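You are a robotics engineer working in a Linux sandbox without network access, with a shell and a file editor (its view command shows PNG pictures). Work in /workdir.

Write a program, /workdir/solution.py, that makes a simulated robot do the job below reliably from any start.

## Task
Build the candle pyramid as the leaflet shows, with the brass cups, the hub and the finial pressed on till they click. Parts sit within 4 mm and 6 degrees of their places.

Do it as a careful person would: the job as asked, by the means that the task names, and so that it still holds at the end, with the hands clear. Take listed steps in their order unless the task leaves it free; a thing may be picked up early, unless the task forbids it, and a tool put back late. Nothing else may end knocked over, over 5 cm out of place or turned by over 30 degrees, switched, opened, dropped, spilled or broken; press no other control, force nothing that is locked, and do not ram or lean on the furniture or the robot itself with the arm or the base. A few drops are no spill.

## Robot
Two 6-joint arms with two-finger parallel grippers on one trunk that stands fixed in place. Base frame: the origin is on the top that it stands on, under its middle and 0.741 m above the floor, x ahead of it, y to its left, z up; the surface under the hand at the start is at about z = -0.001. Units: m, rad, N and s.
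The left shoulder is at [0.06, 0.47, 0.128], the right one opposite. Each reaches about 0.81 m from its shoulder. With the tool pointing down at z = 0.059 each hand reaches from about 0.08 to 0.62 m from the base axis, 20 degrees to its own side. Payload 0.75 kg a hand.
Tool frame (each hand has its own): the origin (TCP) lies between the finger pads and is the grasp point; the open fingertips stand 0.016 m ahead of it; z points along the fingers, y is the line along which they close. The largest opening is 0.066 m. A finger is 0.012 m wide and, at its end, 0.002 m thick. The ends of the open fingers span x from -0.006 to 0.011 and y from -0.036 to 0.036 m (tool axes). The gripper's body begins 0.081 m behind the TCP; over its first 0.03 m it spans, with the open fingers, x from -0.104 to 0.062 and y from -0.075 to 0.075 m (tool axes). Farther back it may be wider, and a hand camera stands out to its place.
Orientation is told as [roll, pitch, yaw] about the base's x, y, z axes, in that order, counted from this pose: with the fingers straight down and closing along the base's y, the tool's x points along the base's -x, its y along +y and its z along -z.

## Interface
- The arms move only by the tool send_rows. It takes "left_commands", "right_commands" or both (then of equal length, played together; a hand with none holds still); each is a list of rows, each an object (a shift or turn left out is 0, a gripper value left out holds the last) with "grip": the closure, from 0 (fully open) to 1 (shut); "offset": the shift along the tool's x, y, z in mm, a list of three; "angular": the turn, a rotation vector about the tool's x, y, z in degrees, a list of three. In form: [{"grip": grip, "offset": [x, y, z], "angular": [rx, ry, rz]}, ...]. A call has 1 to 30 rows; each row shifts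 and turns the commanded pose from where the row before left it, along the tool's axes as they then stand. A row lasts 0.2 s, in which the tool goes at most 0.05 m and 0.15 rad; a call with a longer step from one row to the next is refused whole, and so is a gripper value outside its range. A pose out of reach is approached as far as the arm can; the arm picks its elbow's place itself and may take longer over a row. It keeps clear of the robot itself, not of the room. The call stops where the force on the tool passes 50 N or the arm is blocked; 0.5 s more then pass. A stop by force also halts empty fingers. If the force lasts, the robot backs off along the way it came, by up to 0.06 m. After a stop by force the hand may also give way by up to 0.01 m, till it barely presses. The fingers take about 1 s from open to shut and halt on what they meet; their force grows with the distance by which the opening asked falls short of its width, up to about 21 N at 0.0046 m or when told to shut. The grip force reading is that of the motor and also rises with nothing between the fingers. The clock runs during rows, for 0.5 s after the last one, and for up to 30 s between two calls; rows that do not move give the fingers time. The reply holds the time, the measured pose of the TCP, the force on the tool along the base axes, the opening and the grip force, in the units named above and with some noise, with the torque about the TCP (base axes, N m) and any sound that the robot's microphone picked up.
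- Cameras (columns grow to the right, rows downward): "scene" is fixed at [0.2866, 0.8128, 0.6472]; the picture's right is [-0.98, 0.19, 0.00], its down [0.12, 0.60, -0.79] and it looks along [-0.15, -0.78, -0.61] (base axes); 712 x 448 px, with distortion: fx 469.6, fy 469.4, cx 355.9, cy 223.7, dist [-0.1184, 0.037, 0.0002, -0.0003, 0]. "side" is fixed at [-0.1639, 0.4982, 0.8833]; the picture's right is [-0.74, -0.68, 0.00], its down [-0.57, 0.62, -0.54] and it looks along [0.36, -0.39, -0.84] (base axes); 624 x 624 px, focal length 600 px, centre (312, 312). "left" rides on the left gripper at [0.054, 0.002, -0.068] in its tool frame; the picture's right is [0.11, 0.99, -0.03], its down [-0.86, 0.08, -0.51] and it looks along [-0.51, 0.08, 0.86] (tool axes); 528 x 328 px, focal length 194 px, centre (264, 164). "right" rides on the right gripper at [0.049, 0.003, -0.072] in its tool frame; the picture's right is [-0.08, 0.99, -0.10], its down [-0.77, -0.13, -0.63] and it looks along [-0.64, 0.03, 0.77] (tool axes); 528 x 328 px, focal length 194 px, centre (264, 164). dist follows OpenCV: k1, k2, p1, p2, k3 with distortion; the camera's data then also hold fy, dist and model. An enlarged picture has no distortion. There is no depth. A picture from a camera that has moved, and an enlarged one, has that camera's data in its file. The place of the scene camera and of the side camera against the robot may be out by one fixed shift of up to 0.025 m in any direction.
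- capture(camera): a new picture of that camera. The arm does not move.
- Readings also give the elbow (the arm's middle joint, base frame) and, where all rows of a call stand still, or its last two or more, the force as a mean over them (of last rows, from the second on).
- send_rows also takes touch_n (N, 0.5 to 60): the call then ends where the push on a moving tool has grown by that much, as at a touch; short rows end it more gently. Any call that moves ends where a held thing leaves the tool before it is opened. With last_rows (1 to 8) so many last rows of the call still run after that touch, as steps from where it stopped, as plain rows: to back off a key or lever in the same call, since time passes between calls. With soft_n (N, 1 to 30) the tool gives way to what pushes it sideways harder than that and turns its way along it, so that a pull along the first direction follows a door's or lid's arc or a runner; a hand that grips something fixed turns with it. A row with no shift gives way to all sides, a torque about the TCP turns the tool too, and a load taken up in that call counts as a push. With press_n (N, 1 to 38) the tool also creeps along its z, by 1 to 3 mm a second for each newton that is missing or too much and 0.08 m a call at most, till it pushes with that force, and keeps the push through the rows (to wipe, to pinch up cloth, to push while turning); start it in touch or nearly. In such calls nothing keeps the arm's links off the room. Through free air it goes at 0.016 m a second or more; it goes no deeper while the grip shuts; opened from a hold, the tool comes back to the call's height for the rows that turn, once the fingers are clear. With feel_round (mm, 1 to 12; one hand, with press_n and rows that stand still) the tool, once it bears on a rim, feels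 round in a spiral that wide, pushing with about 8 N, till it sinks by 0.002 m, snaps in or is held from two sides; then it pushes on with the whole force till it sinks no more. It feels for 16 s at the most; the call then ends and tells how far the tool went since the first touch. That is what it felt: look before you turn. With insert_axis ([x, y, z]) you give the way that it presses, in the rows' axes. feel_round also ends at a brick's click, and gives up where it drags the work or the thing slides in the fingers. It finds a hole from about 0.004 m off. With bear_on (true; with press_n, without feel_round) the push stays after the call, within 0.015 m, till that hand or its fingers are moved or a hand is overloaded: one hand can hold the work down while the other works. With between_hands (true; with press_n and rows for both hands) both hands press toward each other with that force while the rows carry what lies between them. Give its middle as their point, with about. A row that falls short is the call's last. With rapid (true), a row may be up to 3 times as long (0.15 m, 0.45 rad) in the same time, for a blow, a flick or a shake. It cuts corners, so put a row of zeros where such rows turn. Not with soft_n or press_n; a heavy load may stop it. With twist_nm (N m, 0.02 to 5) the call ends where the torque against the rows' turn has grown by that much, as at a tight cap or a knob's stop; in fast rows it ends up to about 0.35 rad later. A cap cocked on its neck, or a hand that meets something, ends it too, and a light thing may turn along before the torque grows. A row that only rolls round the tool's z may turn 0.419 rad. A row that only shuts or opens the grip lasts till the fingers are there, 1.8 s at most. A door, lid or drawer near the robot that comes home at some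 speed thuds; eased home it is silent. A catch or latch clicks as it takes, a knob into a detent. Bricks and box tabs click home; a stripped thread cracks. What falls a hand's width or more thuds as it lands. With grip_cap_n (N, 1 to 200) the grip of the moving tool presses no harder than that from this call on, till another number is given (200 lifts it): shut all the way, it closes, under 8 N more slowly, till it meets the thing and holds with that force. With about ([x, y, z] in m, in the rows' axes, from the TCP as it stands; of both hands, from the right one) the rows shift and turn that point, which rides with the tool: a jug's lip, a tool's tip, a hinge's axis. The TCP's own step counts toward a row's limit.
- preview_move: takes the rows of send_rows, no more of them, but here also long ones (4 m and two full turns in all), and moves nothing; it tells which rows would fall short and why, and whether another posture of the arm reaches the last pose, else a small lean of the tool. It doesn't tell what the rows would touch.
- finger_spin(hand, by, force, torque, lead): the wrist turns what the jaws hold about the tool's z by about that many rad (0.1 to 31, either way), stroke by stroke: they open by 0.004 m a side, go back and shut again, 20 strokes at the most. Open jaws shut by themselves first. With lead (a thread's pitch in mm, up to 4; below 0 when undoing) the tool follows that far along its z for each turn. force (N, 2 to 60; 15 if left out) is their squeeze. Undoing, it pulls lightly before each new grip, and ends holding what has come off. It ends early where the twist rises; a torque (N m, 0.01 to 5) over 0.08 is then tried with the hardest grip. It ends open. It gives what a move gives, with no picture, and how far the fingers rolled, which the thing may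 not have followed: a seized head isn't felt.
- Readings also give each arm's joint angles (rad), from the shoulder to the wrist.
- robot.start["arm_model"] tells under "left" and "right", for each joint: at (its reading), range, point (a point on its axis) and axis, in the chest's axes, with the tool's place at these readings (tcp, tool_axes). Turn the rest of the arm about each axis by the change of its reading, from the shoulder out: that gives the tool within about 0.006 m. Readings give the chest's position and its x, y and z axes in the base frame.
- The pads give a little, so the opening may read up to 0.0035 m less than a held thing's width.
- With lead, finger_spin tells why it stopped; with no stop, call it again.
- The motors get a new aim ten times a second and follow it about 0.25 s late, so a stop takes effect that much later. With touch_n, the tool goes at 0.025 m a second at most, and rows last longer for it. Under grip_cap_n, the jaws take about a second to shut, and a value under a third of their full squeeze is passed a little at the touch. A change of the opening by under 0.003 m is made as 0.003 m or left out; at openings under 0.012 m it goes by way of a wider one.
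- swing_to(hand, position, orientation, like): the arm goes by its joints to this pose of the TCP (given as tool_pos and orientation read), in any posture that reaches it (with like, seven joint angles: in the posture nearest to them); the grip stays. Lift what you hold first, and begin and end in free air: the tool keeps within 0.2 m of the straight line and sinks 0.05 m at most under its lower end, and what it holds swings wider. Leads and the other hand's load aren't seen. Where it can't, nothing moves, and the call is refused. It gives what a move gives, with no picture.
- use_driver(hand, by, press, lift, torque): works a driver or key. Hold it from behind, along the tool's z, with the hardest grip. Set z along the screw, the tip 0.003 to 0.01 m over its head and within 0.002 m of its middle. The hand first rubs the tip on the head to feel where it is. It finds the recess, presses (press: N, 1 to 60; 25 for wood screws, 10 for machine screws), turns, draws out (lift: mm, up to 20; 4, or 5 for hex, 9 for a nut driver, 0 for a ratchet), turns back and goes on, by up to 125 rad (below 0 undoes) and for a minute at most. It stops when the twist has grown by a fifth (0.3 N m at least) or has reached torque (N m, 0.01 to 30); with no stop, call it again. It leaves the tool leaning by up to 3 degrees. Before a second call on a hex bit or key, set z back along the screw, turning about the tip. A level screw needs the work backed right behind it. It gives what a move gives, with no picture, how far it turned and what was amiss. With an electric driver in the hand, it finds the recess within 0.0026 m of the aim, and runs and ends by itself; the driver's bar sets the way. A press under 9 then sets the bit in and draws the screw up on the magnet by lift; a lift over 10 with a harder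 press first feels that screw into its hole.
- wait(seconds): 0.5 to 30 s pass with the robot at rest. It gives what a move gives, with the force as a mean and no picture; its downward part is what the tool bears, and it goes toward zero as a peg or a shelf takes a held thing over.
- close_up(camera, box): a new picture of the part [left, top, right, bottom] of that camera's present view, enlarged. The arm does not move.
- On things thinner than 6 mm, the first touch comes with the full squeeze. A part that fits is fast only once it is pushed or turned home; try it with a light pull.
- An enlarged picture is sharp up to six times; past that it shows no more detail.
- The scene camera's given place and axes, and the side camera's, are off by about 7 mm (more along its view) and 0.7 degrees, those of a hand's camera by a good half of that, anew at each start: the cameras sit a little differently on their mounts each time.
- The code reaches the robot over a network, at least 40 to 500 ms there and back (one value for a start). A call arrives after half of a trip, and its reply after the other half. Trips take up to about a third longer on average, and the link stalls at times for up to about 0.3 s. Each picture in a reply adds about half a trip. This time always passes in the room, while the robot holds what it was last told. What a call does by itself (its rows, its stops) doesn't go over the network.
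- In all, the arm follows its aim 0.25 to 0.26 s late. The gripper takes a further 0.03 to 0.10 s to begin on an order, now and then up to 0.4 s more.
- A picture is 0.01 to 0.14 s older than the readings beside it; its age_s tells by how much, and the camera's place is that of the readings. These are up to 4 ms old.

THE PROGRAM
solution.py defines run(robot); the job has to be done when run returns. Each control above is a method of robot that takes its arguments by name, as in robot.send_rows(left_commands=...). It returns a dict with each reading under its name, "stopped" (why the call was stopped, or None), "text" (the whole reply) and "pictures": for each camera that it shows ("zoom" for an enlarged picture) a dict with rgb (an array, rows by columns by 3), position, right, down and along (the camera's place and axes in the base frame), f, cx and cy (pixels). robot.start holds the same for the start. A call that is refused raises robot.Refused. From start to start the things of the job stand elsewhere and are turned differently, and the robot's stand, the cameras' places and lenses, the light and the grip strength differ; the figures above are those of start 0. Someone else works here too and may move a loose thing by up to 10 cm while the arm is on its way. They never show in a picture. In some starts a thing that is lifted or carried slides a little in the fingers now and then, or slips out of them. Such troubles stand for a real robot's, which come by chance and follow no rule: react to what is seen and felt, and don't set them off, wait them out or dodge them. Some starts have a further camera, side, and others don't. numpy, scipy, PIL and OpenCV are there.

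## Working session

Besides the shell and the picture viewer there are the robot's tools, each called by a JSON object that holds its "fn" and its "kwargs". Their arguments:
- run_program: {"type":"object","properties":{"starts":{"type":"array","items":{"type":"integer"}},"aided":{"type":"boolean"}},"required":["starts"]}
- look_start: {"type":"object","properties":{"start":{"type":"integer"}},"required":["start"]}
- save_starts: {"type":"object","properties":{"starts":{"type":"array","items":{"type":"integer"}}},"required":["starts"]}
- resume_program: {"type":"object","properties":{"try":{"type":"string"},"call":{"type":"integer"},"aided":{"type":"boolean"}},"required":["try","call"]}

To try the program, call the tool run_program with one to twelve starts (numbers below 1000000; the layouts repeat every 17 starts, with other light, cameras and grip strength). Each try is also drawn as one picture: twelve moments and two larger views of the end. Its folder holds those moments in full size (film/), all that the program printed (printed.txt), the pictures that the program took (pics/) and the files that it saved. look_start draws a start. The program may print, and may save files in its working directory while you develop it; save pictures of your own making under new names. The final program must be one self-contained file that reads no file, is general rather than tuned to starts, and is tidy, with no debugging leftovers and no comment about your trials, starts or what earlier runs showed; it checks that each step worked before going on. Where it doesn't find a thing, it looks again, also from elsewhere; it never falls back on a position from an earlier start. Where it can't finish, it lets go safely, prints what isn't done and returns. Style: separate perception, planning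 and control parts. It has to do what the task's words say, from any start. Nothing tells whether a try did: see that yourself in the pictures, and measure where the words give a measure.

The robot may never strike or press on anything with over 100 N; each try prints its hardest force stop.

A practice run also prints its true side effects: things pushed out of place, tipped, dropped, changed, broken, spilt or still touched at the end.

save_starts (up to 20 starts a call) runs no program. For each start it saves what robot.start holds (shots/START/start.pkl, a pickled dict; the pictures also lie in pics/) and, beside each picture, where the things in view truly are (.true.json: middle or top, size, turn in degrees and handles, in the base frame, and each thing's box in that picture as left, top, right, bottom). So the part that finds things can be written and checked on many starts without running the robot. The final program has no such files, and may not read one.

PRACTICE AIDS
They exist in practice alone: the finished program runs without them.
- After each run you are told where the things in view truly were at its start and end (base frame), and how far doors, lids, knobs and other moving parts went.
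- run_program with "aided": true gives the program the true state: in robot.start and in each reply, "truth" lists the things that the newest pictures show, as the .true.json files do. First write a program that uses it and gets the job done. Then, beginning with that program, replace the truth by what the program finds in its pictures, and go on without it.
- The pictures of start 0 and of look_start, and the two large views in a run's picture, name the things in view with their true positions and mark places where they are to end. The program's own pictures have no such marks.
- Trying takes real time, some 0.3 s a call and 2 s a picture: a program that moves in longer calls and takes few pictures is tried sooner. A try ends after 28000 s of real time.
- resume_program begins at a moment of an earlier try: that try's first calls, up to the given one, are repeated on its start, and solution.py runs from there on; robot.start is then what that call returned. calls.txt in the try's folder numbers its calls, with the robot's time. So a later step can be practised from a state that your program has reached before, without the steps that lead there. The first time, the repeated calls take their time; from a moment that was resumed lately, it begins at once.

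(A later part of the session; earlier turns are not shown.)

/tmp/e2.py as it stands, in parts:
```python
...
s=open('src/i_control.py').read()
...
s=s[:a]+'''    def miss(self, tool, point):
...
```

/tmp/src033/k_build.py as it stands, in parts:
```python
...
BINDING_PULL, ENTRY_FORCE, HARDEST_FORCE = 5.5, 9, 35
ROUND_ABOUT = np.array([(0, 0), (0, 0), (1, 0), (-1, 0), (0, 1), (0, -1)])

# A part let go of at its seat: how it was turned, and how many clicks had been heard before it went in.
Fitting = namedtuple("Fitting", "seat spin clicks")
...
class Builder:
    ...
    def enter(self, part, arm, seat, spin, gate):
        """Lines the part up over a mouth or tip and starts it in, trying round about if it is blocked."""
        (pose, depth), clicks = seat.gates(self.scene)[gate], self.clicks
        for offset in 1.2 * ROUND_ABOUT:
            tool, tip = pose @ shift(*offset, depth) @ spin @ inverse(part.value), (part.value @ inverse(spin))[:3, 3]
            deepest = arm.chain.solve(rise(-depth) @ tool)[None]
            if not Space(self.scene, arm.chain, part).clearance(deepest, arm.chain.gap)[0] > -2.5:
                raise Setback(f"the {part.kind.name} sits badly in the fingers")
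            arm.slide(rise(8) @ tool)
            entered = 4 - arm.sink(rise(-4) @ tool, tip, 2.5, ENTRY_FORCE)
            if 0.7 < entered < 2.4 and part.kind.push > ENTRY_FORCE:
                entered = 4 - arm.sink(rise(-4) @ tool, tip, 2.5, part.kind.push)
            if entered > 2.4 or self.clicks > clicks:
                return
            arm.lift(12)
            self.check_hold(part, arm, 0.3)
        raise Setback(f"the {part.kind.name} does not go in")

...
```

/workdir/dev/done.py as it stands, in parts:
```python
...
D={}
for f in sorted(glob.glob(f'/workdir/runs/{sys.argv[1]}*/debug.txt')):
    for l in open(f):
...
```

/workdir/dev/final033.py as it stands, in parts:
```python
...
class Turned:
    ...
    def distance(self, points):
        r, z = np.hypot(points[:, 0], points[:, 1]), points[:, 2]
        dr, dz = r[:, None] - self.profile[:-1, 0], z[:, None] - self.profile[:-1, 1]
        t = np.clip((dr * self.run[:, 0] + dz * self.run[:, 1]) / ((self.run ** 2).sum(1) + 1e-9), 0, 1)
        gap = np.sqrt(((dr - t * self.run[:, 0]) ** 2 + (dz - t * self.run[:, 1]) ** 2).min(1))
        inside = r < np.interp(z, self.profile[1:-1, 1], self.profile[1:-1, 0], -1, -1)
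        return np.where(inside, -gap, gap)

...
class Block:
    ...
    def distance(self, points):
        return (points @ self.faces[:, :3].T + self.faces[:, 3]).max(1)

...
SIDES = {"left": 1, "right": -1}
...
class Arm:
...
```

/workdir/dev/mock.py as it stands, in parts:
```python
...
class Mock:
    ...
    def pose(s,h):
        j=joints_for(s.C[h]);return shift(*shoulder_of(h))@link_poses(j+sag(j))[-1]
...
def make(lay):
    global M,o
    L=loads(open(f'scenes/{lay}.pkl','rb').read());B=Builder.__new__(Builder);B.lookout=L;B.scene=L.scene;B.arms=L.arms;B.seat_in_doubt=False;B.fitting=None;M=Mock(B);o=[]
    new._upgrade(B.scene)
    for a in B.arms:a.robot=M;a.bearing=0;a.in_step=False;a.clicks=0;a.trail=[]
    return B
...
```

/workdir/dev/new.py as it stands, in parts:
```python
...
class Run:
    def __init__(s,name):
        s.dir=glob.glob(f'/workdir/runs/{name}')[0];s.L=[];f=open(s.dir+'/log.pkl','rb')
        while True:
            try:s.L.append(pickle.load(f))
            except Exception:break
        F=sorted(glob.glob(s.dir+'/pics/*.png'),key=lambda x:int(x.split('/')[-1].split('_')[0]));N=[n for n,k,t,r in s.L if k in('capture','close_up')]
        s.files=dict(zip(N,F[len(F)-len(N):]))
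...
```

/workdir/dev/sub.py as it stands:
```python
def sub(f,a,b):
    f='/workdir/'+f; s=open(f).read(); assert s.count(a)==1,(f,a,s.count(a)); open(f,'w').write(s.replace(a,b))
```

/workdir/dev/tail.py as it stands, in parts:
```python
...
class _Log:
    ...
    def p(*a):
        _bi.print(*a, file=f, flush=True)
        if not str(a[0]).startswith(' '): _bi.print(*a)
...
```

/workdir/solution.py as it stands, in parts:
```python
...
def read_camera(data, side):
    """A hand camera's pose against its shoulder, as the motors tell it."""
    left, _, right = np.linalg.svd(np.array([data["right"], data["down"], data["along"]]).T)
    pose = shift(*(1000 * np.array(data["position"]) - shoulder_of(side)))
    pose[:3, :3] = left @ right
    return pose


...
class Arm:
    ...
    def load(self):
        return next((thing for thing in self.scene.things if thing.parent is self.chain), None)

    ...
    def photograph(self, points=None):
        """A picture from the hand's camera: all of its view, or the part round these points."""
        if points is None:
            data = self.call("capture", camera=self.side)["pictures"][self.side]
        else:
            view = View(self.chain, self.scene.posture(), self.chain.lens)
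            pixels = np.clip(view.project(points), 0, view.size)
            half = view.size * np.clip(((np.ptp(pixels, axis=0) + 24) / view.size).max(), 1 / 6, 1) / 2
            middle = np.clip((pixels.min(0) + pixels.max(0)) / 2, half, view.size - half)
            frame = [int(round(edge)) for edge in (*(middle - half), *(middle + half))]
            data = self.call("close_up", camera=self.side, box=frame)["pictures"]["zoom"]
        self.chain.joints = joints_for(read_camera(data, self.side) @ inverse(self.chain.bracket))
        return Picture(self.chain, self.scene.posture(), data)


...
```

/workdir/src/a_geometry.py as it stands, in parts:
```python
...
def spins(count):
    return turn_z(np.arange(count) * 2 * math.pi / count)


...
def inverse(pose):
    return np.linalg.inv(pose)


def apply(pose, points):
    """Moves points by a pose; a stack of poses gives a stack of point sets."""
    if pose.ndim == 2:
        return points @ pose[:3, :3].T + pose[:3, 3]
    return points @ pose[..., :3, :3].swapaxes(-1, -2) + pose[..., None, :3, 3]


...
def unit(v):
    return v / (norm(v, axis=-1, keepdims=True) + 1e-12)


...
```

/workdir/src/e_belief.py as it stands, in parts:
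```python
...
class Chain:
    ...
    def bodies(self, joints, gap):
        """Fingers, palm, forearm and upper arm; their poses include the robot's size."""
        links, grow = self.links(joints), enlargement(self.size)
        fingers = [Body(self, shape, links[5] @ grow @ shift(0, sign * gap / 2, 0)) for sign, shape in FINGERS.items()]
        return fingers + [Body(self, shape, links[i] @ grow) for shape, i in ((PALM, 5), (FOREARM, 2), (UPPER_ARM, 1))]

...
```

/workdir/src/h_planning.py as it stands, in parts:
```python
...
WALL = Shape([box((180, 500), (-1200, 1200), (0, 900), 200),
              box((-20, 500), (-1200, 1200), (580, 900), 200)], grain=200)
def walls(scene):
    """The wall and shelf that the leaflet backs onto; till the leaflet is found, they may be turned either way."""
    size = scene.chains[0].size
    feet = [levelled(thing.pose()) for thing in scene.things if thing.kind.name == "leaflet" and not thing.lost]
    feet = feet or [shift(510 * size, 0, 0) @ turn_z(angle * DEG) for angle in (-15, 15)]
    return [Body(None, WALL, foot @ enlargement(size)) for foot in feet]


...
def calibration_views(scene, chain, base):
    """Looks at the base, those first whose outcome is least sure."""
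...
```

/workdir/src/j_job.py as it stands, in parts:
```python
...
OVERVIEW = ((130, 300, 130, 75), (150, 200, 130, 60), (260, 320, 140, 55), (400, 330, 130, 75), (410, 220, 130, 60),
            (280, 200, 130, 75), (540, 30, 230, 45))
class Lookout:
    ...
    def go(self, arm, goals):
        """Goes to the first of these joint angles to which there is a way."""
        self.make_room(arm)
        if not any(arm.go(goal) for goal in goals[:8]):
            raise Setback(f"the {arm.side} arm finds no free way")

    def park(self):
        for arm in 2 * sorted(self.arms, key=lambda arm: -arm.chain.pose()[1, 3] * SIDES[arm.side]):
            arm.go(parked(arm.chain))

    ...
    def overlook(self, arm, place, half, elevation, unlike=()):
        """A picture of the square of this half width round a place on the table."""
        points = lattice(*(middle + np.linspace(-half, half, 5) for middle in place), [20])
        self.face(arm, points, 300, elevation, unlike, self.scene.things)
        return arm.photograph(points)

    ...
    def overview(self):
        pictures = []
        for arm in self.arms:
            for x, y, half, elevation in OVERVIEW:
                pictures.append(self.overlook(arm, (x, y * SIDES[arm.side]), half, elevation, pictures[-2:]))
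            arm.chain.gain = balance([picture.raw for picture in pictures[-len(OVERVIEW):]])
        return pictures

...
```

```bash
cd /workdir; python - <<'E'
import sys;sys.path.insert(0,'dev')
from sub import sub
sub('src/k_build.py','''(0, 1), (0, -1)])
''','''(0, 1), (0, -1)])
ENTRY_OFFSETS = np.vstack([1.2 * ROUND_ABOUT, 2.4 * spins(6)[:, :2, 0]])
''')
sub('src/k_build.py','for offset in 1.2 * ROUND_ABOUT:','for offset in ENTRY_OFFSETS:')
E
./mk.sh final; cd dev; cat > t22.py <<'E'
from mock import *
import mock
for lay in sys.argv[1:]:
    B=make(lay);S=B.scene;L=B.lookout;w,=walls(S);worst=[99]
    f0=Arm.follow
    def fol(s,path,pace):
        J=np.vstack([np.linspace(a,b,12) for a,b in zip(path,path[1:])])
        for _,sh,P in s.chain.bodies(J,66): worst.append(20+WALL.solids[0].distance(apply(inverse(w.pose),apply(P,sh.skin).reshape(-1,3))).min())
        return f0(s,path,pace)
    Arm.follow=fol
    S.surveyed=False
    for t in S.things[1:]: t.lost=True
    L.park();n=[]
    for a in L.arms:
        L.overlook(a,(320,0),200,75)
        for i in range(6): v=calibration_views(S,a.chain,L.base);n.append(len(v));L.go(a,v)
    P=L.overview();Arm.follow=f0
    print(lay,'views',min(n),'wall room %.0f'%min(worst),[round(np.degrees(np.arcsin(unit(p.pose()[:3,3]-(x,y*SIDES[p.chain.side],20))[2]))-e) for p,(x,y,h,e) in zip(P,OVERVIEW*2)],mock.o,flush=True)
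E
(timeout 560 python mock.py 3 7 63 31 65 58 37 > /tmp/mock1.txt 2>&1 &); timeout 200 python t22.py 3 7 63 31 6; timeout 350 python mock.py 54 41 48 46 64 ; sleep 45; cat /tmp/mock1.txt
```

```text
2325 solution.py
3 views 48 wall room 99 [4, -6, -8, 1, -9, -24, 12, 6, -17, -6, -9, -12, -25, 14] []
7 views 52 wall room 99 [0, -3, -13, 6, -12, -12, 19, -3, -3, -5, -1, -26, -5, 6] []
63 views 51 wall room 99 [2, 4, 8, -7, -14, -15, -3, 2, 0, 6, -3, -4, -17, 12] []
31 views 51 wall room 89 [5, -1, -4, -1, -12, -14, 13, 5, -7, -4, -12, -13, -18, 1] ['~4(0s)', '~3(0s)', '~3(0s)']
6 views 39 wall room 99 [2, -2, -9, 8, -8, -12, 2, 6, -11, -8, 5, -17, -14, 1] ['~3(0s)']
54 calls 1019 sim 1920 s cpu 32 turL pilL pilL beaR ~3(0s) ~4(0s) cupL [r19] cupL [l20] cupL [l20] cupL [l19] canL canL canL canL hubR [r0] vanR vanR vanR vanR vanR vanR finR [l10]
41 calls 1085 sim 2087 s cpu 36 turL pilL ~4(0s) pilL ~5(0s) ~4(0s) beaR ~3(0s) > cupR [r20] cupL [l20] cupL cupL [l19] [l19] canL canL canL canL hubR [r9] vanR vanR vanR vanR vanR vanR finR [l10]
48 calls 1036 sim 1937 s cpu 36 turL pilL pilL beaR ~6(0s) cupL [l20] cupL [l19] cupL cupL [l20] canL canL canL canL hubR [r10] vanR vanR ~4(0s) ~5(0s) vanR vanR ~3(0s) > vanR vanR ~6(0s) finR [l0]
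46 calls 1020 sim 1985 s cpu 30 turL pilL pilL beaR cupR cupL [r20] cupL cupL > canR > canR canL canL hubR vanR vanR vanR vanR vanR vanR finR [r20]
64 calls 1020 sim 1948 s cpu 31 turL pilL pilL beaR cupL [r19] cupL [l20] ~8(0s) cupL [l19] cupL canL canL canL canL hubR [r0] vanR vanR vanR vanR vanR vanR finR [l0]
3 calls 1001 sim 1880 s cpu 36 turL pilL pilL beaR ~3(0s) ~4(0s) cupL [r19] cupL [l19] cupL [l20] cupL canL canL canL canL hubR [r0] vanR vanR vanR vanR ~7(0s) vanR vanR finR [l10]
7 calls 1054 sim 2002 s cpu 38 turL pilL pilL beaR ~5(0s) > cupR [r20] cupL [l20] [l20] cupL [l19] cupL canL canL canL canL hubR vanR vanR vanR vanR vanR vanR finR [l10]
63 calls 1165 sim 2281 s cpu 39 turL pilL pilL ~6(1s) ~6(0s) beaR > cupR [r20] cupR [r20] cupL > cupL [l19] > canR canR canL canL hubR vanR vanR vanR > vanL > vanR vanR finR [r20]
31 calls 971 sim 1829 s cpu 35 turL pilL ~5(0s) pilL beaR cupL [l20] cupL ~3(0s) [l20] ~5(0s) cupL cupL [l19] canL canL canL canL hubR vanR vanR vanR vanR vanR vanR finR [l0]
65 calls 961 sim 1823 s cpu 37 turL ~3(0s) pilL pilL beaR cupL cupL cupL [l19] cupL [l20] canL canL ~5(0s) canL canL hubR vanR vanR ~10(0s) vanR vanR vanR vanR finR [l0]
58 calls 1064 sim 2004 s cpu 37 turL pilL ~4(0s) ~4(0s) pilL beaR ~3(0s) ~3(0s) > cupR [r20] cupL [l20] cupL [l19] cupL [l19] canL canL canL canL hubR [r9] vanR vanR vanR vanR vanR vanR finR [l10]
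```

{"fn": "run_program", "kwargs": {"starts": [79,81,88,89,92,93,97,99,101,108,114,116], "aided": false}}

```text
start 79: the program ran to its end; ended at 2289 s after 1260 calls; force stops 0; side effects: none; picture: runs/036_start79/film.png
truly, at the start (base frame, m): pyramid base middle [0.317, 0.024, 0.024], turned -84.0 degrees; turntable middle [0.422, 0.256, 0.084], turned 92.0 degrees; turned pillar middle [0.464, 0.364, 0.069], turned -9.0 degrees; turned pillar middle [0.438, 0.189, 0.069], turned 166.0 degrees; cross beam middle [0.133, -0.2, 0.011], turned 143.0 degrees; slim red candle middle [0.348, 0.382, 0.035], turned 8.0 degrees; slim red candle middle [0.339, 0.323, 0.035], turned 6.0 degrees; slim red candle middle [0.331, 0.265, 0.035], turned 126.0 degrees; slim red candle middle [0.322, 0.206, 0.035], turned -96.0 degrees; wooden vane middle [0.322, -0.194, 0.029], turned 88.0 degrees; wooden vane middle [0.319, -0.32, 0.029], turned -92.0 degrees; wooden vane middle [0.376, -0.195, 0.029], turned 88.0 degrees; wooden vane middle [0.373, -0.321, 0.029], turned -92.0 degrees; wooden vane middle [0.43, -0.197, 0.029], turned 88.0 degrees; wooden vane middle [0.427, -0.323, 0.029], turned -92.0 degrees; brass candle cup middle [0.268, 0.345, 0.022], turned 113.0 degrees
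truly, at the end (base frame, m): pyramid base middle [0.317, 0.024, 0.024], turned -84.0 degrees; turntable middle [0.317, 0.024, 0.089], turned 8.0 degrees; turned pillar middle [0.311, 0.085, 0.069], turned 146.0 degrees; turned pillar middle [0.323, -0.037, 0.069], turned -173.0 degrees; cross beam middle [0.317, 0.024, 0.134], turned 96.0 degrees; slim red candle middle [0.255, 0.075, 0.052], turned 42.0 degrees; slim red candle middle [0.379, -0.027, 0.052], turned -19.0 degrees; slim red candle middle [0.368, 0.087, 0.052], turned 57.0 degrees; slim red candle middle [0.265, -0.038, 0.052], turned -165.0 degrees; wooden vane middle [0.381, 0.025, 0.169], turned 2.0 degrees; wooden vane middle [0.348, 0.079, 0.169], turned 62.0 degrees; wooden vane middle [0.255, 0.022, 0.169], turned -178.0 degrees; wooden vane middle [0.287, -0.032, 0.169], turned -118.0 degrees; wooden vane middle [0.284, 0.077, 0.169], turned 122.0 degrees; wooden vane middle [0.351, -0.03, 0.169], turned -58.0 degrees; brass candle cup middle [0.254, 0.076, 0.015], turned -38.0 degrees
The pyramid is built; 6 clicks were heard.

start 81: the program ran to its end; ended at 2884 s after 1543 calls; force stops 0; side effects: none; picture: runs/036_start81/film.png
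truly, at the start (base frame, m): pyramid base middle [0.242, 0.026, 0.029], turned -166.0 degrees; turntable middle [0.396, 0.25, 0.085], turned -66.0 degrees; turned pillar middle [0.391, 0.34, 0.071], turned -118.0 degrees; turned pillar middle [0.367, 0.176, 0.071], turned -126.0 degrees; cross beam middle [0.195, -0.125, 0.022], turned -51.0 degrees; slim red candle middle [0.282, 0.355, 0.039], turned 103.0 degrees; slim red candle middle [0.275, 0.301, 0.039], turned -180.0 degrees; slim red candle middle [0.267, 0.246, 0.039], turned 45.0 degrees; slim red candle middle [0.259, 0.192, 0.039], turned -79.0 degrees; wooden vane middle [0.333, -0.182, 0.034], turned 80.0 degrees; wooden vane middle [0.313, -0.298, 0.034], turned -100.0 degrees; wooden vane middle [0.383, -0.191, 0.034], turned 80.0 degrees; wooden vane middle [0.363, -0.306, 0.034], turned -100.0 degrees; wooden vane middle [0.432, -0.199, 0.034], turned 80.0 degrees; wooden vane middle [0.412, -0.315, 0.034], turned -100.0 degrees; brass candle cup middle [0.16, 0.345, 0.012], turned -171.0 degrees
truly, at the end (base frame, m): pyramid base middle [0.241, 0.028, 0.029], turned -166.0 degrees; turntable middle [0.242, 0.027, 0.09], turned -158.0 degrees; turned pillar middle [0.297, 0.042, 0.071], turned 64.0 degrees; turned pillar middle [0.186, 0.013, 0.071], turned 63.0 degrees; cross beam middle [0.241, 0.027, 0.131], turned -166.0 degrees; slim red candle middle [0.203, -0.037, 0.055], turned 102.0 degrees; slim red candle middle [0.177, 0.066, 0.055], turned -133.0 degrees; slim red candle middle [0.306, -0.01, 0.055], turned 117.0 degrees; slim red candle middle [0.28, 0.093, 0.055], turned 145.0 degrees; wooden vane middle [0.299, 0.036, 0.164], turned 10.0 degrees; wooden vane middle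 [0.184, 0.016, 0.164], turned -170.0 degrees; wooden vane middle [0.204, 0.071, 0.165], turned 130.0 degrees; wooden vane middle [0.262, 0.081, 0.165], turned 70.0 degrees; wooden vane middle [0.222, -0.029, 0.163], turned -110.0 degrees; wooden vane middle [0.279, -0.019, 0.163], turned -50.0 degrees; brass candle cup middle [0.177, 0.066, 0.02], turned 6.0 degrees
Trying again, as stopped in row 30 (left hand): the held thing left the tool; the commanded pose is now the measured one.
Trying again, as the pillar is not to be seen.
Trying again, as the pillar is not to be seen.
The pyramid is built; 6 clicks were heard.

start 88: the program ran to its end; ended at 2292 s after 1297 calls; force stops 0; side effects: none; picture: runs/036_start88/film.png
truly, at the start (base frame, m): pyramid base middle [0.268, 0.0, 0.025], turned -93.0 degrees; turntable middle [0.372, 0.277, 0.081], turned -170.0 degrees; turned pillar middle [0.418, 0.339, 0.067], turned -45.0 degrees; turned pillar middle [0.413, 0.172, 0.067], turned 48.0 degrees; cross beam middle [0.041, -0.133, 0.0], turned -174.0 degrees; slim red candle middle [0.307, 0.342, 0.035], turned 63.0 degrees; slim red candle middle [0.306, 0.287, 0.035], turned 171.0 degrees; slim red candle middle [0.304, 0.231, 0.035], turned 23.0 degrees; slim red candle middle [0.302, 0.175, 0.035], turned 122.0 degrees; wooden vane middle [0.271, -0.22, 0.03], turned 80.0 degrees; wooden vane middle [0.249, -0.337, 0.03], turned -100.0 degrees; wooden vane middle [0.321, -0.229, 0.03], turned 80.0 degrees; wooden vane middle [0.299, -0.346, 0.03], turned -100.0 degrees; wooden vane middle [0.371, -0.238, 0.03], turned 80.0 degrees; wooden vane middle [0.349, -0.355, 0.03], turned -100.0 degrees; brass candle cup middle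 [0.248, 0.344, 0.016], turned 152.0 degrees
truly, at the end (base frame, m): pyramid base middle [0.269, 0.0, 0.025], turned -94.0 degrees; turntable middle [0.268, -0.001, 0.086], turned -9.0 degrees; turned pillar middle [0.273, 0.057, 0.067], turned -124.0 degrees; turned pillar middle [0.265, -0.058, 0.067], turned 164.0 degrees; cross beam middle [0.269, -0.001, 0.128], turned -94.0 degrees; slim red candle middle [0.211, -0.051, 0.051], turned -2.0 degrees; slim red candle middle [0.326, 0.05, 0.051], turned -59.0 degrees; slim red candle middle [0.219, 0.057, 0.051], turned 169.0 degrees; slim red candle middle [0.319, -0.057, 0.051], turned 163.0 degrees; wooden vane middle [0.233, 0.047, 0.161], turned 125.0 degrees; wooden vane middle [0.292, 0.052, 0.162], turned 65.0 degrees; wooden vane middle [0.208, -0.008, 0.16], turned -175.0 degrees; wooden vane middle [0.326, 0.004, 0.162], turned 5.0 degrees; wooden vane middle [0.242, -0.056, 0.16], turned -115.0 degrees; wooden vane middle [0.302, -0.05, 0.161], turned -54.0 degrees; brass candle cup middle [0.219, 0.057, 0.016], turned -18.0 degrees
The pyramid is built; 6 clicks were heard.

start 89: the program ran to its end; ended at 2911 s after 1530 calls; force stops 1, the hardest at 55 N; side effects: none; picture: runs/036_start89/film.png
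truly, at the start (base frame, m): pyramid base middle [0.371, 0.094, 0.026], turned -70.0 degrees; turntable middle [0.458, 0.352, 0.08], turned 89.0 degrees; turned pillar middle [0.48, 0.413, 0.067], turned -82.0 degrees; turned pillar middle [0.455, 0.254, 0.067], turned 119.0 degrees; cross beam middle [0.174, -0.102, 0.002], turned 103.0 degrees; slim red candle middle [0.375, 0.429, 0.036], turned 71.0 degrees; slim red candle middle [0.367, 0.376, 0.036], turned -155.0 degrees; slim red candle middle [0.358, 0.323, 0.036], turned -148.0 degrees; slim red candle middle [0.35, 0.27, 0.036], turned -100.0 degrees; wooden vane middle [0.351, -0.123, 0.031], turned 89.0 degrees; wooden vane middle [0.35, -0.237, 0.031], turned -91.0 degrees; wooden vane middle [0.4, -0.123, 0.031], turned 89.0 degrees; wooden vane middle [0.398, -0.238, 0.031], turned -91.0 degrees; wooden vane middle [0.449, -0.124, 0.031], turned 89.0 degrees; wooden vane middle [0.447, -0.238, 0.031], turned -91.0 degrees; brass candle cup middle [0.082, 0.343, 0.009], turned -35.0 degrees
truly, at the end (base frame, m): pyramid base middle [0.372, 0.093, 0.026], turned -71.0 degrees; turntable middle [0.372, 0.093, 0.085], turned -87.0 degrees; turned pillar middle [0.353, 0.145, 0.067], turned -158.0 degrees; turned pillar middle [0.39, 0.041, 0.067], turned 179.0 degrees; cross beam middle [0.372, 0.093, 0.125], turned 109.0 degrees; slim red candle middle [0.306, 0.125, 0.051], turned 90.0 degrees; slim red candle middle [0.34, 0.027, 0.051], turned -167.0 degrees; slim red candle middle [0.438, 0.061, 0.051], turned 36.0 degrees; slim red candle middle [0.403, 0.159, 0.051], turned -124.0 degrees; wooden vane middle [0.401, 0.043, 0.157], turned -60.0 degrees; wooden vane middle [0.344, 0.142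, 0.158], turned 120.0 degrees; wooden vane middle [0.429, 0.093, 0.157], turned 0.0 degrees; wooden vane middle [0.401, 0.142, 0.157], turned 60.0 degrees; wooden vane middle [0.315, 0.092, 0.157], turned -180.0 degrees; wooden vane middle [0.344, 0.043, 0.157], turned -120.0 degrees; brass candle cup middle [0.34, 0.027, 0.018], turned -106.0 degrees
Trying again, as stopped in row 19 (left hand): the force on the tool passed its limit at 55 N (the readings are from after the stop); the commanded pose is now the measured one.
Trying again, as there is no way to bring the pillar to its place.
Trying again, as there is no way to bring the pillar to its place.
The pyramid is built; 6 clicks were heard.

start 92: the program ran to its end; ended at 2195 s after 1169 calls; force stops 0; side effects: none; picture: runs/036_start92/film.png
truly, at the start (base frame, m): pyramid base middle [0.287, 0.011, 0.026], turned -114.0 degrees; turntable middle [0.408, 0.262, 0.084], turned -115.0 degrees; turned pillar middle [0.421, 0.328, 0.069], turned -94.0 degrees; turned pillar middle [0.39, 0.158, 0.069], turned -64.0 degrees; cross beam middle [0.029, -0.222, 0.009], turned -157.0 degrees; slim red candle middle [0.309, 0.349, 0.036], turned 46.0 degrees; slim red candle middle [0.299, 0.292, 0.036], turned -155.0 degrees; slim red candle middle [0.288, 0.235, 0.036], turned 65.0 degrees; slim red candle middle [0.278, 0.178, 0.036], turned -5.0 degrees; wooden vane middle [0.251, -0.179, 0.03], turned 88.0 degrees; wooden vane middle [0.246, -0.302, 0.03], turned -92.0 degrees; wooden vane middle [0.304, -0.181, 0.03], turned 88.0 degrees; wooden vane middle [0.299, -0.304, 0.03], turned -92.0 degrees; wooden vane middle [0.356, -0.183, 0.03], turned 88.0 degrees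; wooden vane middle [0.352, -0.306, 0.03], turned -92.0 degrees; brass candle cup middle [0.248, 0.36, 0.016], turned 66.0 degrees
truly, at the end (base frame, m): pyramid base middle [0.287, 0.011, 0.026], turned -114.0 degrees; turntable middle [0.287, 0.01, 0.089], turned -3.0 degrees; turned pillar middle [0.311, 0.065, 0.069], turned 15.0 degrees; turned pillar middle [0.262, -0.044, 0.069], turned 31.0 degrees; cross beam middle [0.287, 0.01, 0.132], turned 66.0 degrees; slim red candle middle [0.315, -0.063, 0.052], turned 141.0 degrees; slim red candle middle [0.36, 0.039, 0.052], turned -60.0 degrees; slim red candle middle [0.258, 0.084, 0.052], turned -19.0 degrees; slim red candle middle [0.213, -0.018, 0.052], turned -15.0 degrees; wooden vane middle [0.349, 0.016, 0.166], turned 7.0 degrees; wooden vane middle [0.312, 0.065, 0.167], turned 67.0 degrees; wooden vane middle [0.325, -0.04, 0.165], turned -53.0 degrees; wooden vane middle [0.265, -0.048, 0.166], turned -113.0 degrees; wooden vane middle [0.251, 0.058, 0.168], turned 127.0 degrees; wooden vane middle [0.227, 0.0, 0.167], turned -173.0 degrees; brass candle cup middle [0.315, -0.063, 0.016], turned -108.0 degrees
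The pyramid is built; 6 clicks were heard.

start 93: the program ran to its end; ended at 2286 s after 1230 calls; force stops 0; side effects: none; picture: runs/036_start93/film.png
truly, at the start (base frame, m): pyramid base middle [0.356, -0.033, 0.023], turned -91.0 degrees; turntable middle [0.469, 0.241, 0.08], turned 163.0 degrees; turned pillar middle [0.442, 0.343, 0.066], turned 0.0 degrees; turned pillar middle [0.436, 0.171, 0.066], turned -139.0 degrees; cross beam middle [0.089, -0.2, 0.006], turned -27.0 degrees; slim red candle middle [0.328, 0.347, 0.033], turned -105.0 degrees; slim red candle middle [0.326, 0.29, 0.033], turned 53.0 degrees; slim red candle middle [0.324, 0.232, 0.033], turned -136.0 degrees; slim red candle middle [0.322, 0.175, 0.033], turned 143.0 degrees; wooden vane middle [0.309, -0.22, 0.027], turned 80.0 degrees; wooden vane middle [0.289, -0.341, 0.027], turned -100.0 degrees; wooden vane middle [0.361, -0.229, 0.027], turned 80.0 degrees; wooden vane middle [0.34, -0.349, 0.027], turned -100.0 degrees; wooden vane middle [0.412, -0.237, 0.027], turned 80.0 degrees; wooden vane middle [0.392, -0.358, 0.027], turned -100.0 degrees; brass candle cup middle [0.199, 0.311, 0.004], turned 86.0 degrees
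truly, at the end (base frame, m): pyramid base middle [0.355, -0.031, 0.023], turned -91.0 degrees; turntable middle [0.355, -0.032, 0.085], turned -125.0 degrees; turned pillar middle [0.356, 0.028, 0.066], turned -151.0 degrees; turned pillar middle [0.354, -0.09, 0.066], turned -124.0 degrees; cross beam middle [0.355, -0.032, 0.128], turned -91.0 degrees; slim red candle middle [0.411, 0.023, 0.049], turned 0.0 degrees; slim red candle middle [0.3, 0.024, 0.049], turned 8.0 degrees; slim red candle middle [0.41, -0.087, 0.049], turned -107.0 degrees; slim red candle middle [0.299, -0.085, 0.049], turned 127.0 degrees; wooden vane middle [0.294, -0.029, 0.163], turned 177.0 degrees; wooden vane middle [0.416, -0.035, 0.162], turned -3.0 degrees; wooden vane middle [0.322, -0.083, 0.162], turned -123.0 degrees; wooden vane middle [0.384, -0.086, 0.162], turned -63.0 degrees; wooden vane middle [0.388, 0.02, 0.163], turned 57.0 degrees; wooden vane middle [0.327, 0.022, 0.163], turned 117.0 degrees; brass candle cup middle [0.3, 0.025, 0.013], turned -79.0 degrees
The pyramid is built; 6 clicks were heard.

start 97: the program ran to its end; ended at 2646 s after 1231 calls; force stops 0; side effects: none; picture: runs/036_start97/film.png
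truly, at the start (base frame, m): pyramid base middle [0.36, -0.004, 0.023], turned 49.0 degrees; turntable middle [0.403, 0.263, 0.081], turned 36.0 degrees; turned pillar middle [0.464, 0.327, 0.066], turned -12.0 degrees; turned pillar middle [0.427, 0.159, 0.066], turned 140.0 degrees; cross beam middle [0.081, -0.231, -0.003], turned 80.0 degrees; slim red candle middle [0.352, 0.351, 0.033], turned -114.0 degrees; slim red candle middle [0.34, 0.295, 0.033], turned 76.0 degrees; slim red candle middle [0.328, 0.239, 0.033], turned 148.0 degrees; slim red candle middle [0.315, 0.183, 0.033], turned 93.0 degrees; wooden vane middle [0.306, -0.214, 0.028], turned 71.0 degrees; wooden vane middle [0.266, -0.33, 0.028], turned -109.0 degrees; wooden vane middle [0.355, -0.231, 0.028], turned 71.0 degrees; wooden vane middle [0.315, -0.347, 0.028], turned -109.0 degrees; wooden vane middle [0.405, -0.248, 0.028], turned 71.0 degrees; wooden vane middle [0.365, -0.365, 0.028], turned -109.0 degrees; brass candle cup middle [0.124, 0.346, 0.005], turned 179.0 degrees
truly, at the end (base frame, m): pyramid base middle [0.36, -0.005, 0.023], turned 49.0 degrees; turntable middle [0.36, -0.006, 0.086], turned 84.0 degrees; turned pillar middle [0.322, -0.051, 0.066], turned 22.0 degrees; turned pillar middle [0.399, 0.04, 0.066], turned 98.0 degrees; cross beam middle [0.36, -0.006, 0.129], turned 50.0 degrees; slim red candle middle [0.439, 0.001, 0.049], turned -3.0 degrees; slim red candle middle [0.367, -0.083, 0.05], turned 126.0 degrees; slim red candle middle [0.282, -0.011, 0.049], turned -178.0 degrees; slim red candle middle [0.355, 0.073, 0.049], turned 82.0 degrees; wooden vane middle [0.386, -0.063, 0.163], turned -65.0 degrees; wooden vane middle [0.395,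 0.043, 0.164], turned 55.0 degrees; wooden vane middle [0.421, -0.013, 0.164], turned -5.0 degrees; wooden vane middle [0.299, -0.003, 0.163], turned 175.0 degrees; wooden vane middle [0.334, 0.048, 0.164], turned 115.0 degrees; wooden vane middle [0.325, -0.058, 0.162], turned -125.0 degrees; brass candle cup middle [0.282, -0.011, 0.014], turned 78.0 degrees
The pyramid is built; 6 clicks were heard.

start 99: the program ran to its end; ended at 2567 s after 1241 calls; force stops 0; side effects: none; picture: runs/036_start99/film.png
truly, at the start (base frame, m): pyramid base middle [0.245, 0.039, 0.021], turned -98.0 degrees; turntable middle [0.391, 0.25, 0.077], turned -58.0 degrees; turned pillar middle [0.397, 0.359, 0.063], turned -143.0 degrees; turned pillar middle [0.374, 0.193, 0.063], turned 99.0 degrees; cross beam middle [0.109, -0.181, 0.013], turned -88.0 degrees; slim red candle middle [0.287, 0.374, 0.031], turned -143.0 degrees; slim red candle middle [0.279, 0.319, 0.031], turned 115.0 degrees; slim red candle middle [0.272, 0.263, 0.031], turned -175.0 degrees; slim red candle middle [0.264, 0.208, 0.031], turned 66.0 degrees; wooden vane middle [0.23, -0.138, 0.025], turned 97.0 degrees; wooden vane middle [0.244, -0.257, 0.025], turned -83.0 degrees; wooden vane middle [0.281, -0.132, 0.025], turned 97.0 degrees; wooden vane middle [0.294, -0.251, 0.025], turned -83.0 degrees; wooden vane middle [0.331, -0.127, 0.025], turned 97.0 degrees; wooden vane middle [0.345, -0.245, 0.025], turned -83.0 degrees; brass candle cup middle [0.039, 0.314, 0.003], turned -137.0 degrees
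truly, at the end (base frame, m): pyramid base middle [0.245, 0.04, 0.021], turned -98.0 degrees; turntable middle [0.245, 0.039, 0.082], turned -39.0 degrees; turned pillar middle [0.253, 0.097, 0.063], turned 13.0 degrees; turned pillar middle [0.237, -0.017, 0.063], turned 45.0 degrees; cross beam middle [0.245, 0.039, 0.124], turned -98.0 degrees; slim red candle middle [0.306, 0.086, 0.046], turned 88.0 degrees; slim red candle middle [0.184, -0.006, 0.046], turned 119.0 degrees; slim red candle middle [0.291, -0.021, 0.046], turned -34.0 degrees; slim red candle middle [0.199, 0.101, 0.047], turned 42.0 degrees; wooden vane middle [0.222, -0.017, 0.156], turned -113.0 degrees; wooden vane middle [0.304, 0.045, 0.157], turned 7.0 degrees; wooden vane middle [0.281, -0.01, 0.156], turned -53.0 degrees; wooden vane middle [0.209, 0.085, 0.158], turned 127.0 degrees; wooden vane middle [0.186, 0.03, 0.157], turned -173.0 degrees; wooden vane middle [0.268, 0.092, 0.158], turned 67.0 degrees; brass candle cup middle [0.184, -0.006, 0.012], turned -146.0 degrees
Trying again, as the cup is not under the fingers.
The pyramid is built; 6 clicks were heard.

start 101: the program ran to its end; ended at 2607 s after 1214 calls; force stops 0; side effects: none; picture: runs/036_start101/film.png
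truly, at the start (base frame, m): pyramid base middle [0.228, 0.04, 0.029], turned 104.0 degrees; turntable middle [0.39, 0.291, 0.091], turned -41.0 degrees; turned pillar middle [0.393, 0.394, 0.076], turned -20.0 degrees; turned pillar middle [0.4, 0.21, 0.076], turned -95.0 degrees; cross beam middle [0.143, -0.148, 0.013], turned -39.0 degrees; slim red candle middle [0.272, 0.389, 0.041], turned -90.0 degrees; slim red candle middle [0.274, 0.328, 0.041], turned -154.0 degrees; slim red candle middle [0.276, 0.266, 0.041], turned -58.0 degrees; slim red candle middle [0.279, 0.205, 0.041], turned 26.0 degrees; wooden vane middle [0.361, -0.144, 0.034], turned 92.0 degrees; wooden vane middle [0.366, -0.275, 0.034], turned -88.0 degrees; wooden vane middle [0.417, -0.142, 0.034], turned 92.0 degrees; wooden vane middle [0.422, -0.273, 0.034], turned -88.0 degrees; wooden vane middle [0.473, -0.14, 0.034], turned 92.0 degrees; wooden vane middle [0.478, -0.271, 0.034], turned -88.0 degrees; brass candle cup middle [0.076, 0.301, 0.01], turned 11.0 degrees
truly, at the end (base frame, m): pyramid base middle [0.228, 0.04, 0.029], turned 104.0 degrees; turntable middle [0.228, 0.039, 0.097], turned -178.0 degrees; turned pillar middle [0.213, 0.101, 0.076], turned 79.0 degrees; turned pillar middle [0.243, -0.022, 0.076], turned -112.0 degrees; cross beam middle [0.228, 0.039, 0.143], turned -76.0 degrees; slim red candle middle [0.3, -0.004, 0.058], turned -122.0 degrees; slim red candle middle [0.156, 0.084, 0.058], turned 144.0 degrees; slim red candle middle [0.184, -0.032, 0.058], turned -90.0 degrees; slim red candle middle [0.272, 0.111, 0.058], turned -51.0 degrees; wooden vane middle [0.248, 0.102, 0.179], turned 73.0 degrees; wooden vane middle [0.21, -0.023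, 0.18], turned -107.0 degrees; wooden vane middle [0.292, 0.055, 0.179], turned 13.0 degrees; wooden vane middle [0.273, -0.008, 0.179], turned -47.0 degrees; wooden vane middle [0.184, 0.087, 0.179], turned 133.0 degrees; wooden vane middle [0.165, 0.025, 0.18], turned -167.0 degrees; brass candle cup middle [0.184, -0.032, 0.019], turned 25.0 degrees
The pyramid is built; 6 clicks were heard.

start 108: the program ran to its end; ended at 2709 s after 1415 calls; force stops 0; side effects: none; picture: runs/036_start108/film.png
truly, at the start (base frame, m): pyramid base middle [0.386, 0.055, 0.025], turned -76.0 degrees; turntable middle [0.383, 0.315, 0.084], turned 153.0 degrees; turned pillar middle [0.383, 0.414, 0.069], turned -85.0 degrees; turned pillar middle [0.386, 0.237, 0.069], turned 63.0 degrees; cross beam middle [0.215, -0.207, 0.009], turned 132.0 degrees; slim red candle middle [0.266, 0.412, 0.035], turned 73.0 degrees; slim red candle middle [0.267, 0.353, 0.035], turned 128.0 degrees; slim red candle middle [0.268, 0.294, 0.035], turned 119.0 degrees; slim red candle middle [0.269, 0.235, 0.035], turned -170.0 degrees; wooden vane middle [0.399, -0.129, 0.029], turned 103.0 degrees; wooden vane middle [0.428, -0.251, 0.029], turned -77.0 degrees; wooden vane middle [0.452, -0.117, 0.029], turned 103.0 degrees; wooden vane middle [0.48, -0.239, 0.029], turned -77.0 degrees; wooden vane middle [0.504, -0.105, 0.029], turned 103.0 degrees; wooden vane middle [0.532, -0.227, 0.029], turned -77.0 degrees; brass candle cup middle [0.156, 0.25, 0.006], turned 78.0 degrees
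truly, at the end (base frame, m): pyramid base middle [0.384, 0.058, 0.025], turned -76.0 degrees; turntable middle [0.384, 0.058, 0.089], turned 48.0 degrees; turned pillar middle [0.369, 0.116, 0.069], turned 79.0 degrees; turned pillar middle [0.399, -0.001, 0.069], turned 92.0 degrees; cross beam middle [0.384, 0.058, 0.133], turned 104.0 degrees; slim red candle middle [0.343, -0.012, 0.052], turned -169.0 degrees; slim red candle middle [0.315, 0.099, 0.052], turned 67.0 degrees; slim red candle middle [0.425, 0.127, 0.052], turned 88.0 degrees; slim red candle middle [0.453, 0.016, 0.052], turned 70.0 degrees; wooden vane middle [0.352, 0.005, 0.168], turned -120.0 degrees; wooden vane middle [0.415, 0.113, 0.168], turned 60.0 degrees; wooden vane middle [0.446, 0.059, 0.169], turned 0.0 degrees; wooden vane middle [0.352, 0.113, 0.167], turned 120.0 degrees; wooden vane middle [0.414, 0.005, 0.169], turned -60.0 degrees; wooden vane middle [0.32, 0.059, 0.168], turned 180.0 degrees; brass candle cup middle [0.343, -0.011, 0.015], turned 105.0 degrees
Trying again, as a cup is not to be seen.
The pyramid is built; 6 clicks were heard.

start 114: the program ran to its end; ended at 2952 s after 1348 calls; force stops 0; side effects: none; picture: runs/036_start114/film.png
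truly, at the start (base frame, m): pyramid base middle [0.36, -0.004, 0.023], turned 49.0 degrees; turntable middle [0.403, 0.263, 0.081], turned 36.0 degrees; turned pillar middle [0.464, 0.327, 0.066], turned -12.0 degrees; turned pillar middle [0.427, 0.159, 0.066], turned 140.0 degrees; cross beam middle [0.081, -0.231, -0.003], turned 80.0 degrees; slim red candle middle [0.352, 0.351, 0.033], turned -114.0 degrees; slim red candle middle [0.34, 0.295, 0.033], turned 76.0 degrees; slim red candle middle [0.328, 0.239, 0.033], turned 148.0 degrees; slim red candle middle [0.315, 0.183, 0.033], turned 93.0 degrees; wooden vane middle [0.306, -0.214, 0.028], turned 71.0 degrees; wooden vane middle [0.266, -0.33, 0.028], turned -109.0 degrees; wooden vane middle [0.355, -0.231, 0.028], turned 71.0 degrees; wooden vane middle [0.315, -0.347, 0.028], turned -109.0 degrees; wooden vane middle [0.405, -0.248, 0.028], turned 71.0 degrees; wooden vane middle [0.365, -0.365, 0.028], turned -109.0 degrees; brass candle cup middle [0.124, 0.346, 0.005], turned 179.0 degrees
truly, at the end (base frame, m): pyramid base middle [0.359, -0.004, 0.023], turned 49.0 degrees; turntable middle [0.359, -0.005, 0.086], turned 40.0 degrees; turned pillar middle [0.398, 0.041, 0.066], turned -53.0 degrees; turned pillar middle [0.319, -0.049, 0.066], turned 175.0 degrees; cross beam middle [0.358, -0.004, 0.129], turned 49.0 degrees; slim red candle middle [0.354, 0.074, 0.049], turned -52.0 degrees; slim red candle middle [0.437, 0.001, 0.049], turned -116.0 degrees; slim red candle middle [0.364, -0.082, 0.049], turned -144.0 degrees; slim red candle middle [0.28, -0.009, 0.049], turned -39.0 degrees; wooden vane middle [0.326, -0.058, 0.163], turned -123.0 degrees; wooden vane middle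 [0.298, -0.003, 0.164], turned 177.0 degrees; wooden vane middle [0.387, -0.061, 0.163], turned -63.0 degrees; wooden vane middle [0.42, -0.009, 0.163], turned -3.0 degrees; wooden vane middle [0.331, 0.048, 0.164], turned 117.0 degrees; wooden vane middle [0.392, 0.046, 0.164], turned 57.0 degrees; brass candle cup middle [0.28, -0.009, 0.014], turned 34.0 degrees
The pyramid is built; 6 clicks were heard.

start 116: the program ran to its end; ended at 2039 s after 1218 calls; force stops 0; side effects: none; picture: runs/036_start116/film.png
truly, at the start (base frame, m): pyramid base middle [0.245, 0.039, 0.021], turned -98.0 degrees; turntable middle [0.392, 0.25, 0.077], turned -58.0 degrees; turned pillar middle [0.397, 0.359, 0.063], turned -143.0 degrees; turned pillar middle [0.374, 0.193, 0.063], turned 99.0 degrees; cross beam middle [0.109, -0.181, 0.013], turned -88.0 degrees; slim red candle middle [0.287, 0.374, 0.031], turned -143.0 degrees; slim red candle middle [0.28, 0.318, 0.031], turned 115.0 degrees; slim red candle middle [0.272, 0.263, 0.031], turned -175.0 degrees; slim red candle middle [0.264, 0.208, 0.031], turned 66.0 degrees; wooden vane middle [0.23, -0.138, 0.025], turned 97.0 degrees; wooden vane middle [0.244, -0.257, 0.025], turned -83.0 degrees; wooden vane middle [0.281, -0.133, 0.025], turned 97.0 degrees; wooden vane middle [0.294, -0.251, 0.025], turned -83.0 degrees; wooden vane middle [0.331, -0.127, 0.025], turned 97.0 degrees; wooden vane middle [0.345, -0.245, 0.025], turned -83.0 degrees; brass candle cup middle [0.039, 0.314, 0.003], turned -137.0 degrees
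truly, at the end (base frame, m): pyramid base middle [0.244, 0.041, 0.021], turned -97.0 degrees; turntable middle [0.243, 0.041, 0.082], turned -172.0 degrees; turned pillar middle [0.236, -0.017, 0.063], turned 118.0 degrees; turned pillar middle [0.251, 0.098, 0.063], turned 46.0 degrees; cross beam middle [0.244, 0.04, 0.124], turned -98.0 degrees; slim red candle middle [0.183, -0.006, 0.046], turned 179.0 degrees; slim red candle middle [0.197, 0.102, 0.046], turned 47.0 degrees; slim red candle middle [0.304, 0.088, 0.046], turned 57.0 degrees; slim red candle middle [0.29, -0.019, 0.046], turned -47.0 degrees; wooden vane middle [0.184, 0.03, 0.157], turned -170.0 degrees; wooden vane middle [0.281, -0.005, 0.157], turned -50.0 degrees; wooden vane middle [0.205, 0.086, 0.157], turned 130.0 degrees; wooden vane middle [0.301, 0.051, 0.158], turned 10.0 degrees; wooden vane middle [0.263, 0.096, 0.157], turned 70.0 degrees; wooden vane middle [0.222, -0.015, 0.157], turned -110.0 degrees; brass candle cup middle [0.183, -0.005, 0.012], turned -131.0 degrees
The pyramid is built; 6 clicks were heard.
```

```bash
cd /workdir; cp solution.py dev/final036.py; cp -r src /tmp/src036; cat > dev/strip.py <<'E'
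"""strip.py RUN LO HI: contact sheet of a clean run's pictures, with call numbers and camera places -> view/a.png"""
import glob,cv2,numpy as np,json,os,sys
d='/workdir/runs/'+sys.argv[1]+'/';lo,hi=map(int,sys.argv[2:4])
fs=sorted(glob.glob(d+'pics/*.png'),key=lambda f:int(os.path.basename(f).split('_')[0]))
fs=[f for f in fs if not os.path.basename(f).startswith('000')]
pc=[c for c in map(str.split,open(d+'calls.txt')) if c[3] in('close_up','capture')]
ims=[]
for f,c in zip(fs,pc):
    if lo<int(c[0])<hi:
        j=json.load(open(f[:-4]+'.json'))
        im=cv2.resize(cv2.imread(f),(240,150),interpolation=cv2.INTER_AREA)
        cv2.putText(im,c[0]+' '+' '.join('%d'%(1000*v) for v in j['position']),(3,14),0,.45,(0,255,255),1);ims.append(im)
while len(ims)%6: ims.append(ims[0]*0)
cv2.imwrite('/workdir/view/a.png',np.vstack([np.hstack(ims[i:i+6]) for i in range(0,len(ims),6)]))
E
python dev/strip.py 036_start89 165 350; awk '($1>=165 && $1<=290){printf "%s:%s%.1f ",$1,substr($4,2,1),$2-p} {p=$2}' runs/036_start89/calls.txt
```

```text
165:e2.6 166:l0.1 167:w0.9 168:e1.6 169:e1.0 170:e1.0 171:e1.0 172:e1.0 173:e1.0 174:e1.6 175:e2.8 176:l0.1 177:e7.2 178:e6.6 179:e1.8 180:l0.1 181:l0.2 182:w1.0 183:e1.4 184:e1.0 185:e1.0 186:e1.0 187:e1.0 188:e1.0 189:e1.0 190:e1.0 191:e1.0 192:e1.0 193:e1.0 194:e1.0 195:e1.0 196:e1.0 197:e1.0 198:e1.0 199:e1.0 200:e1.0 201:e1.0 202:e1.0 203:e1.0 204:e1.0 205:e1.2 206:e1.4 207:e2.2 208:l0.1 209:e4.8 210:e1.8 211:l0.2 212:w0.9 213:e6.6 214:e1.4 215:l0.2 216:e2.1 217:w1.0 218:e6.7 219:e3.8 220:l0.1 221:w0.9 222:e1.6 223:e1.0 224:e1.0 225:e1.0 226:e1.0 227:e1.0 228:e1.6 229:e1.0 230:e2.0 231:l0.1 232:e7.0 233:e6.6 234:e2.0 235:l0.1 236:l0.2 237:w1.0 238:e1.2 239:e1.0 240:e1.0 241:e1.0 242:e1.0 243:e0.9 244:e1.0 245:e1.0 246:e1.0 247:e1.0 248:e1.0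 249:e1.0 250:e1.0 251:e1.0 252:e1.2 253:e1.4 254:e2.2 255:l0.1 256:e5.9 257:e1.8 258:l0.1 259:w1.0 260:e4.4 261:w0.9 262:e4.3 263:w0.9 264:e1.7 265:l0.1 266:w1.0 267:e6.6 268:e1.0 269:l0.1 270:w1.1 271:e3.2 272:l0.1 273:w1.0 274:e6.4 275:l0.1 276:w0.9 277:e6.7 278:e2.6 279:l0.1 280:w1.4 281:e5.8 282:l0.1 283:w0.9 284:e6.2 285:l0.1 286:w1.1 287:e6.0 288:l0.1 289:w0.9 290:e6.6 
```

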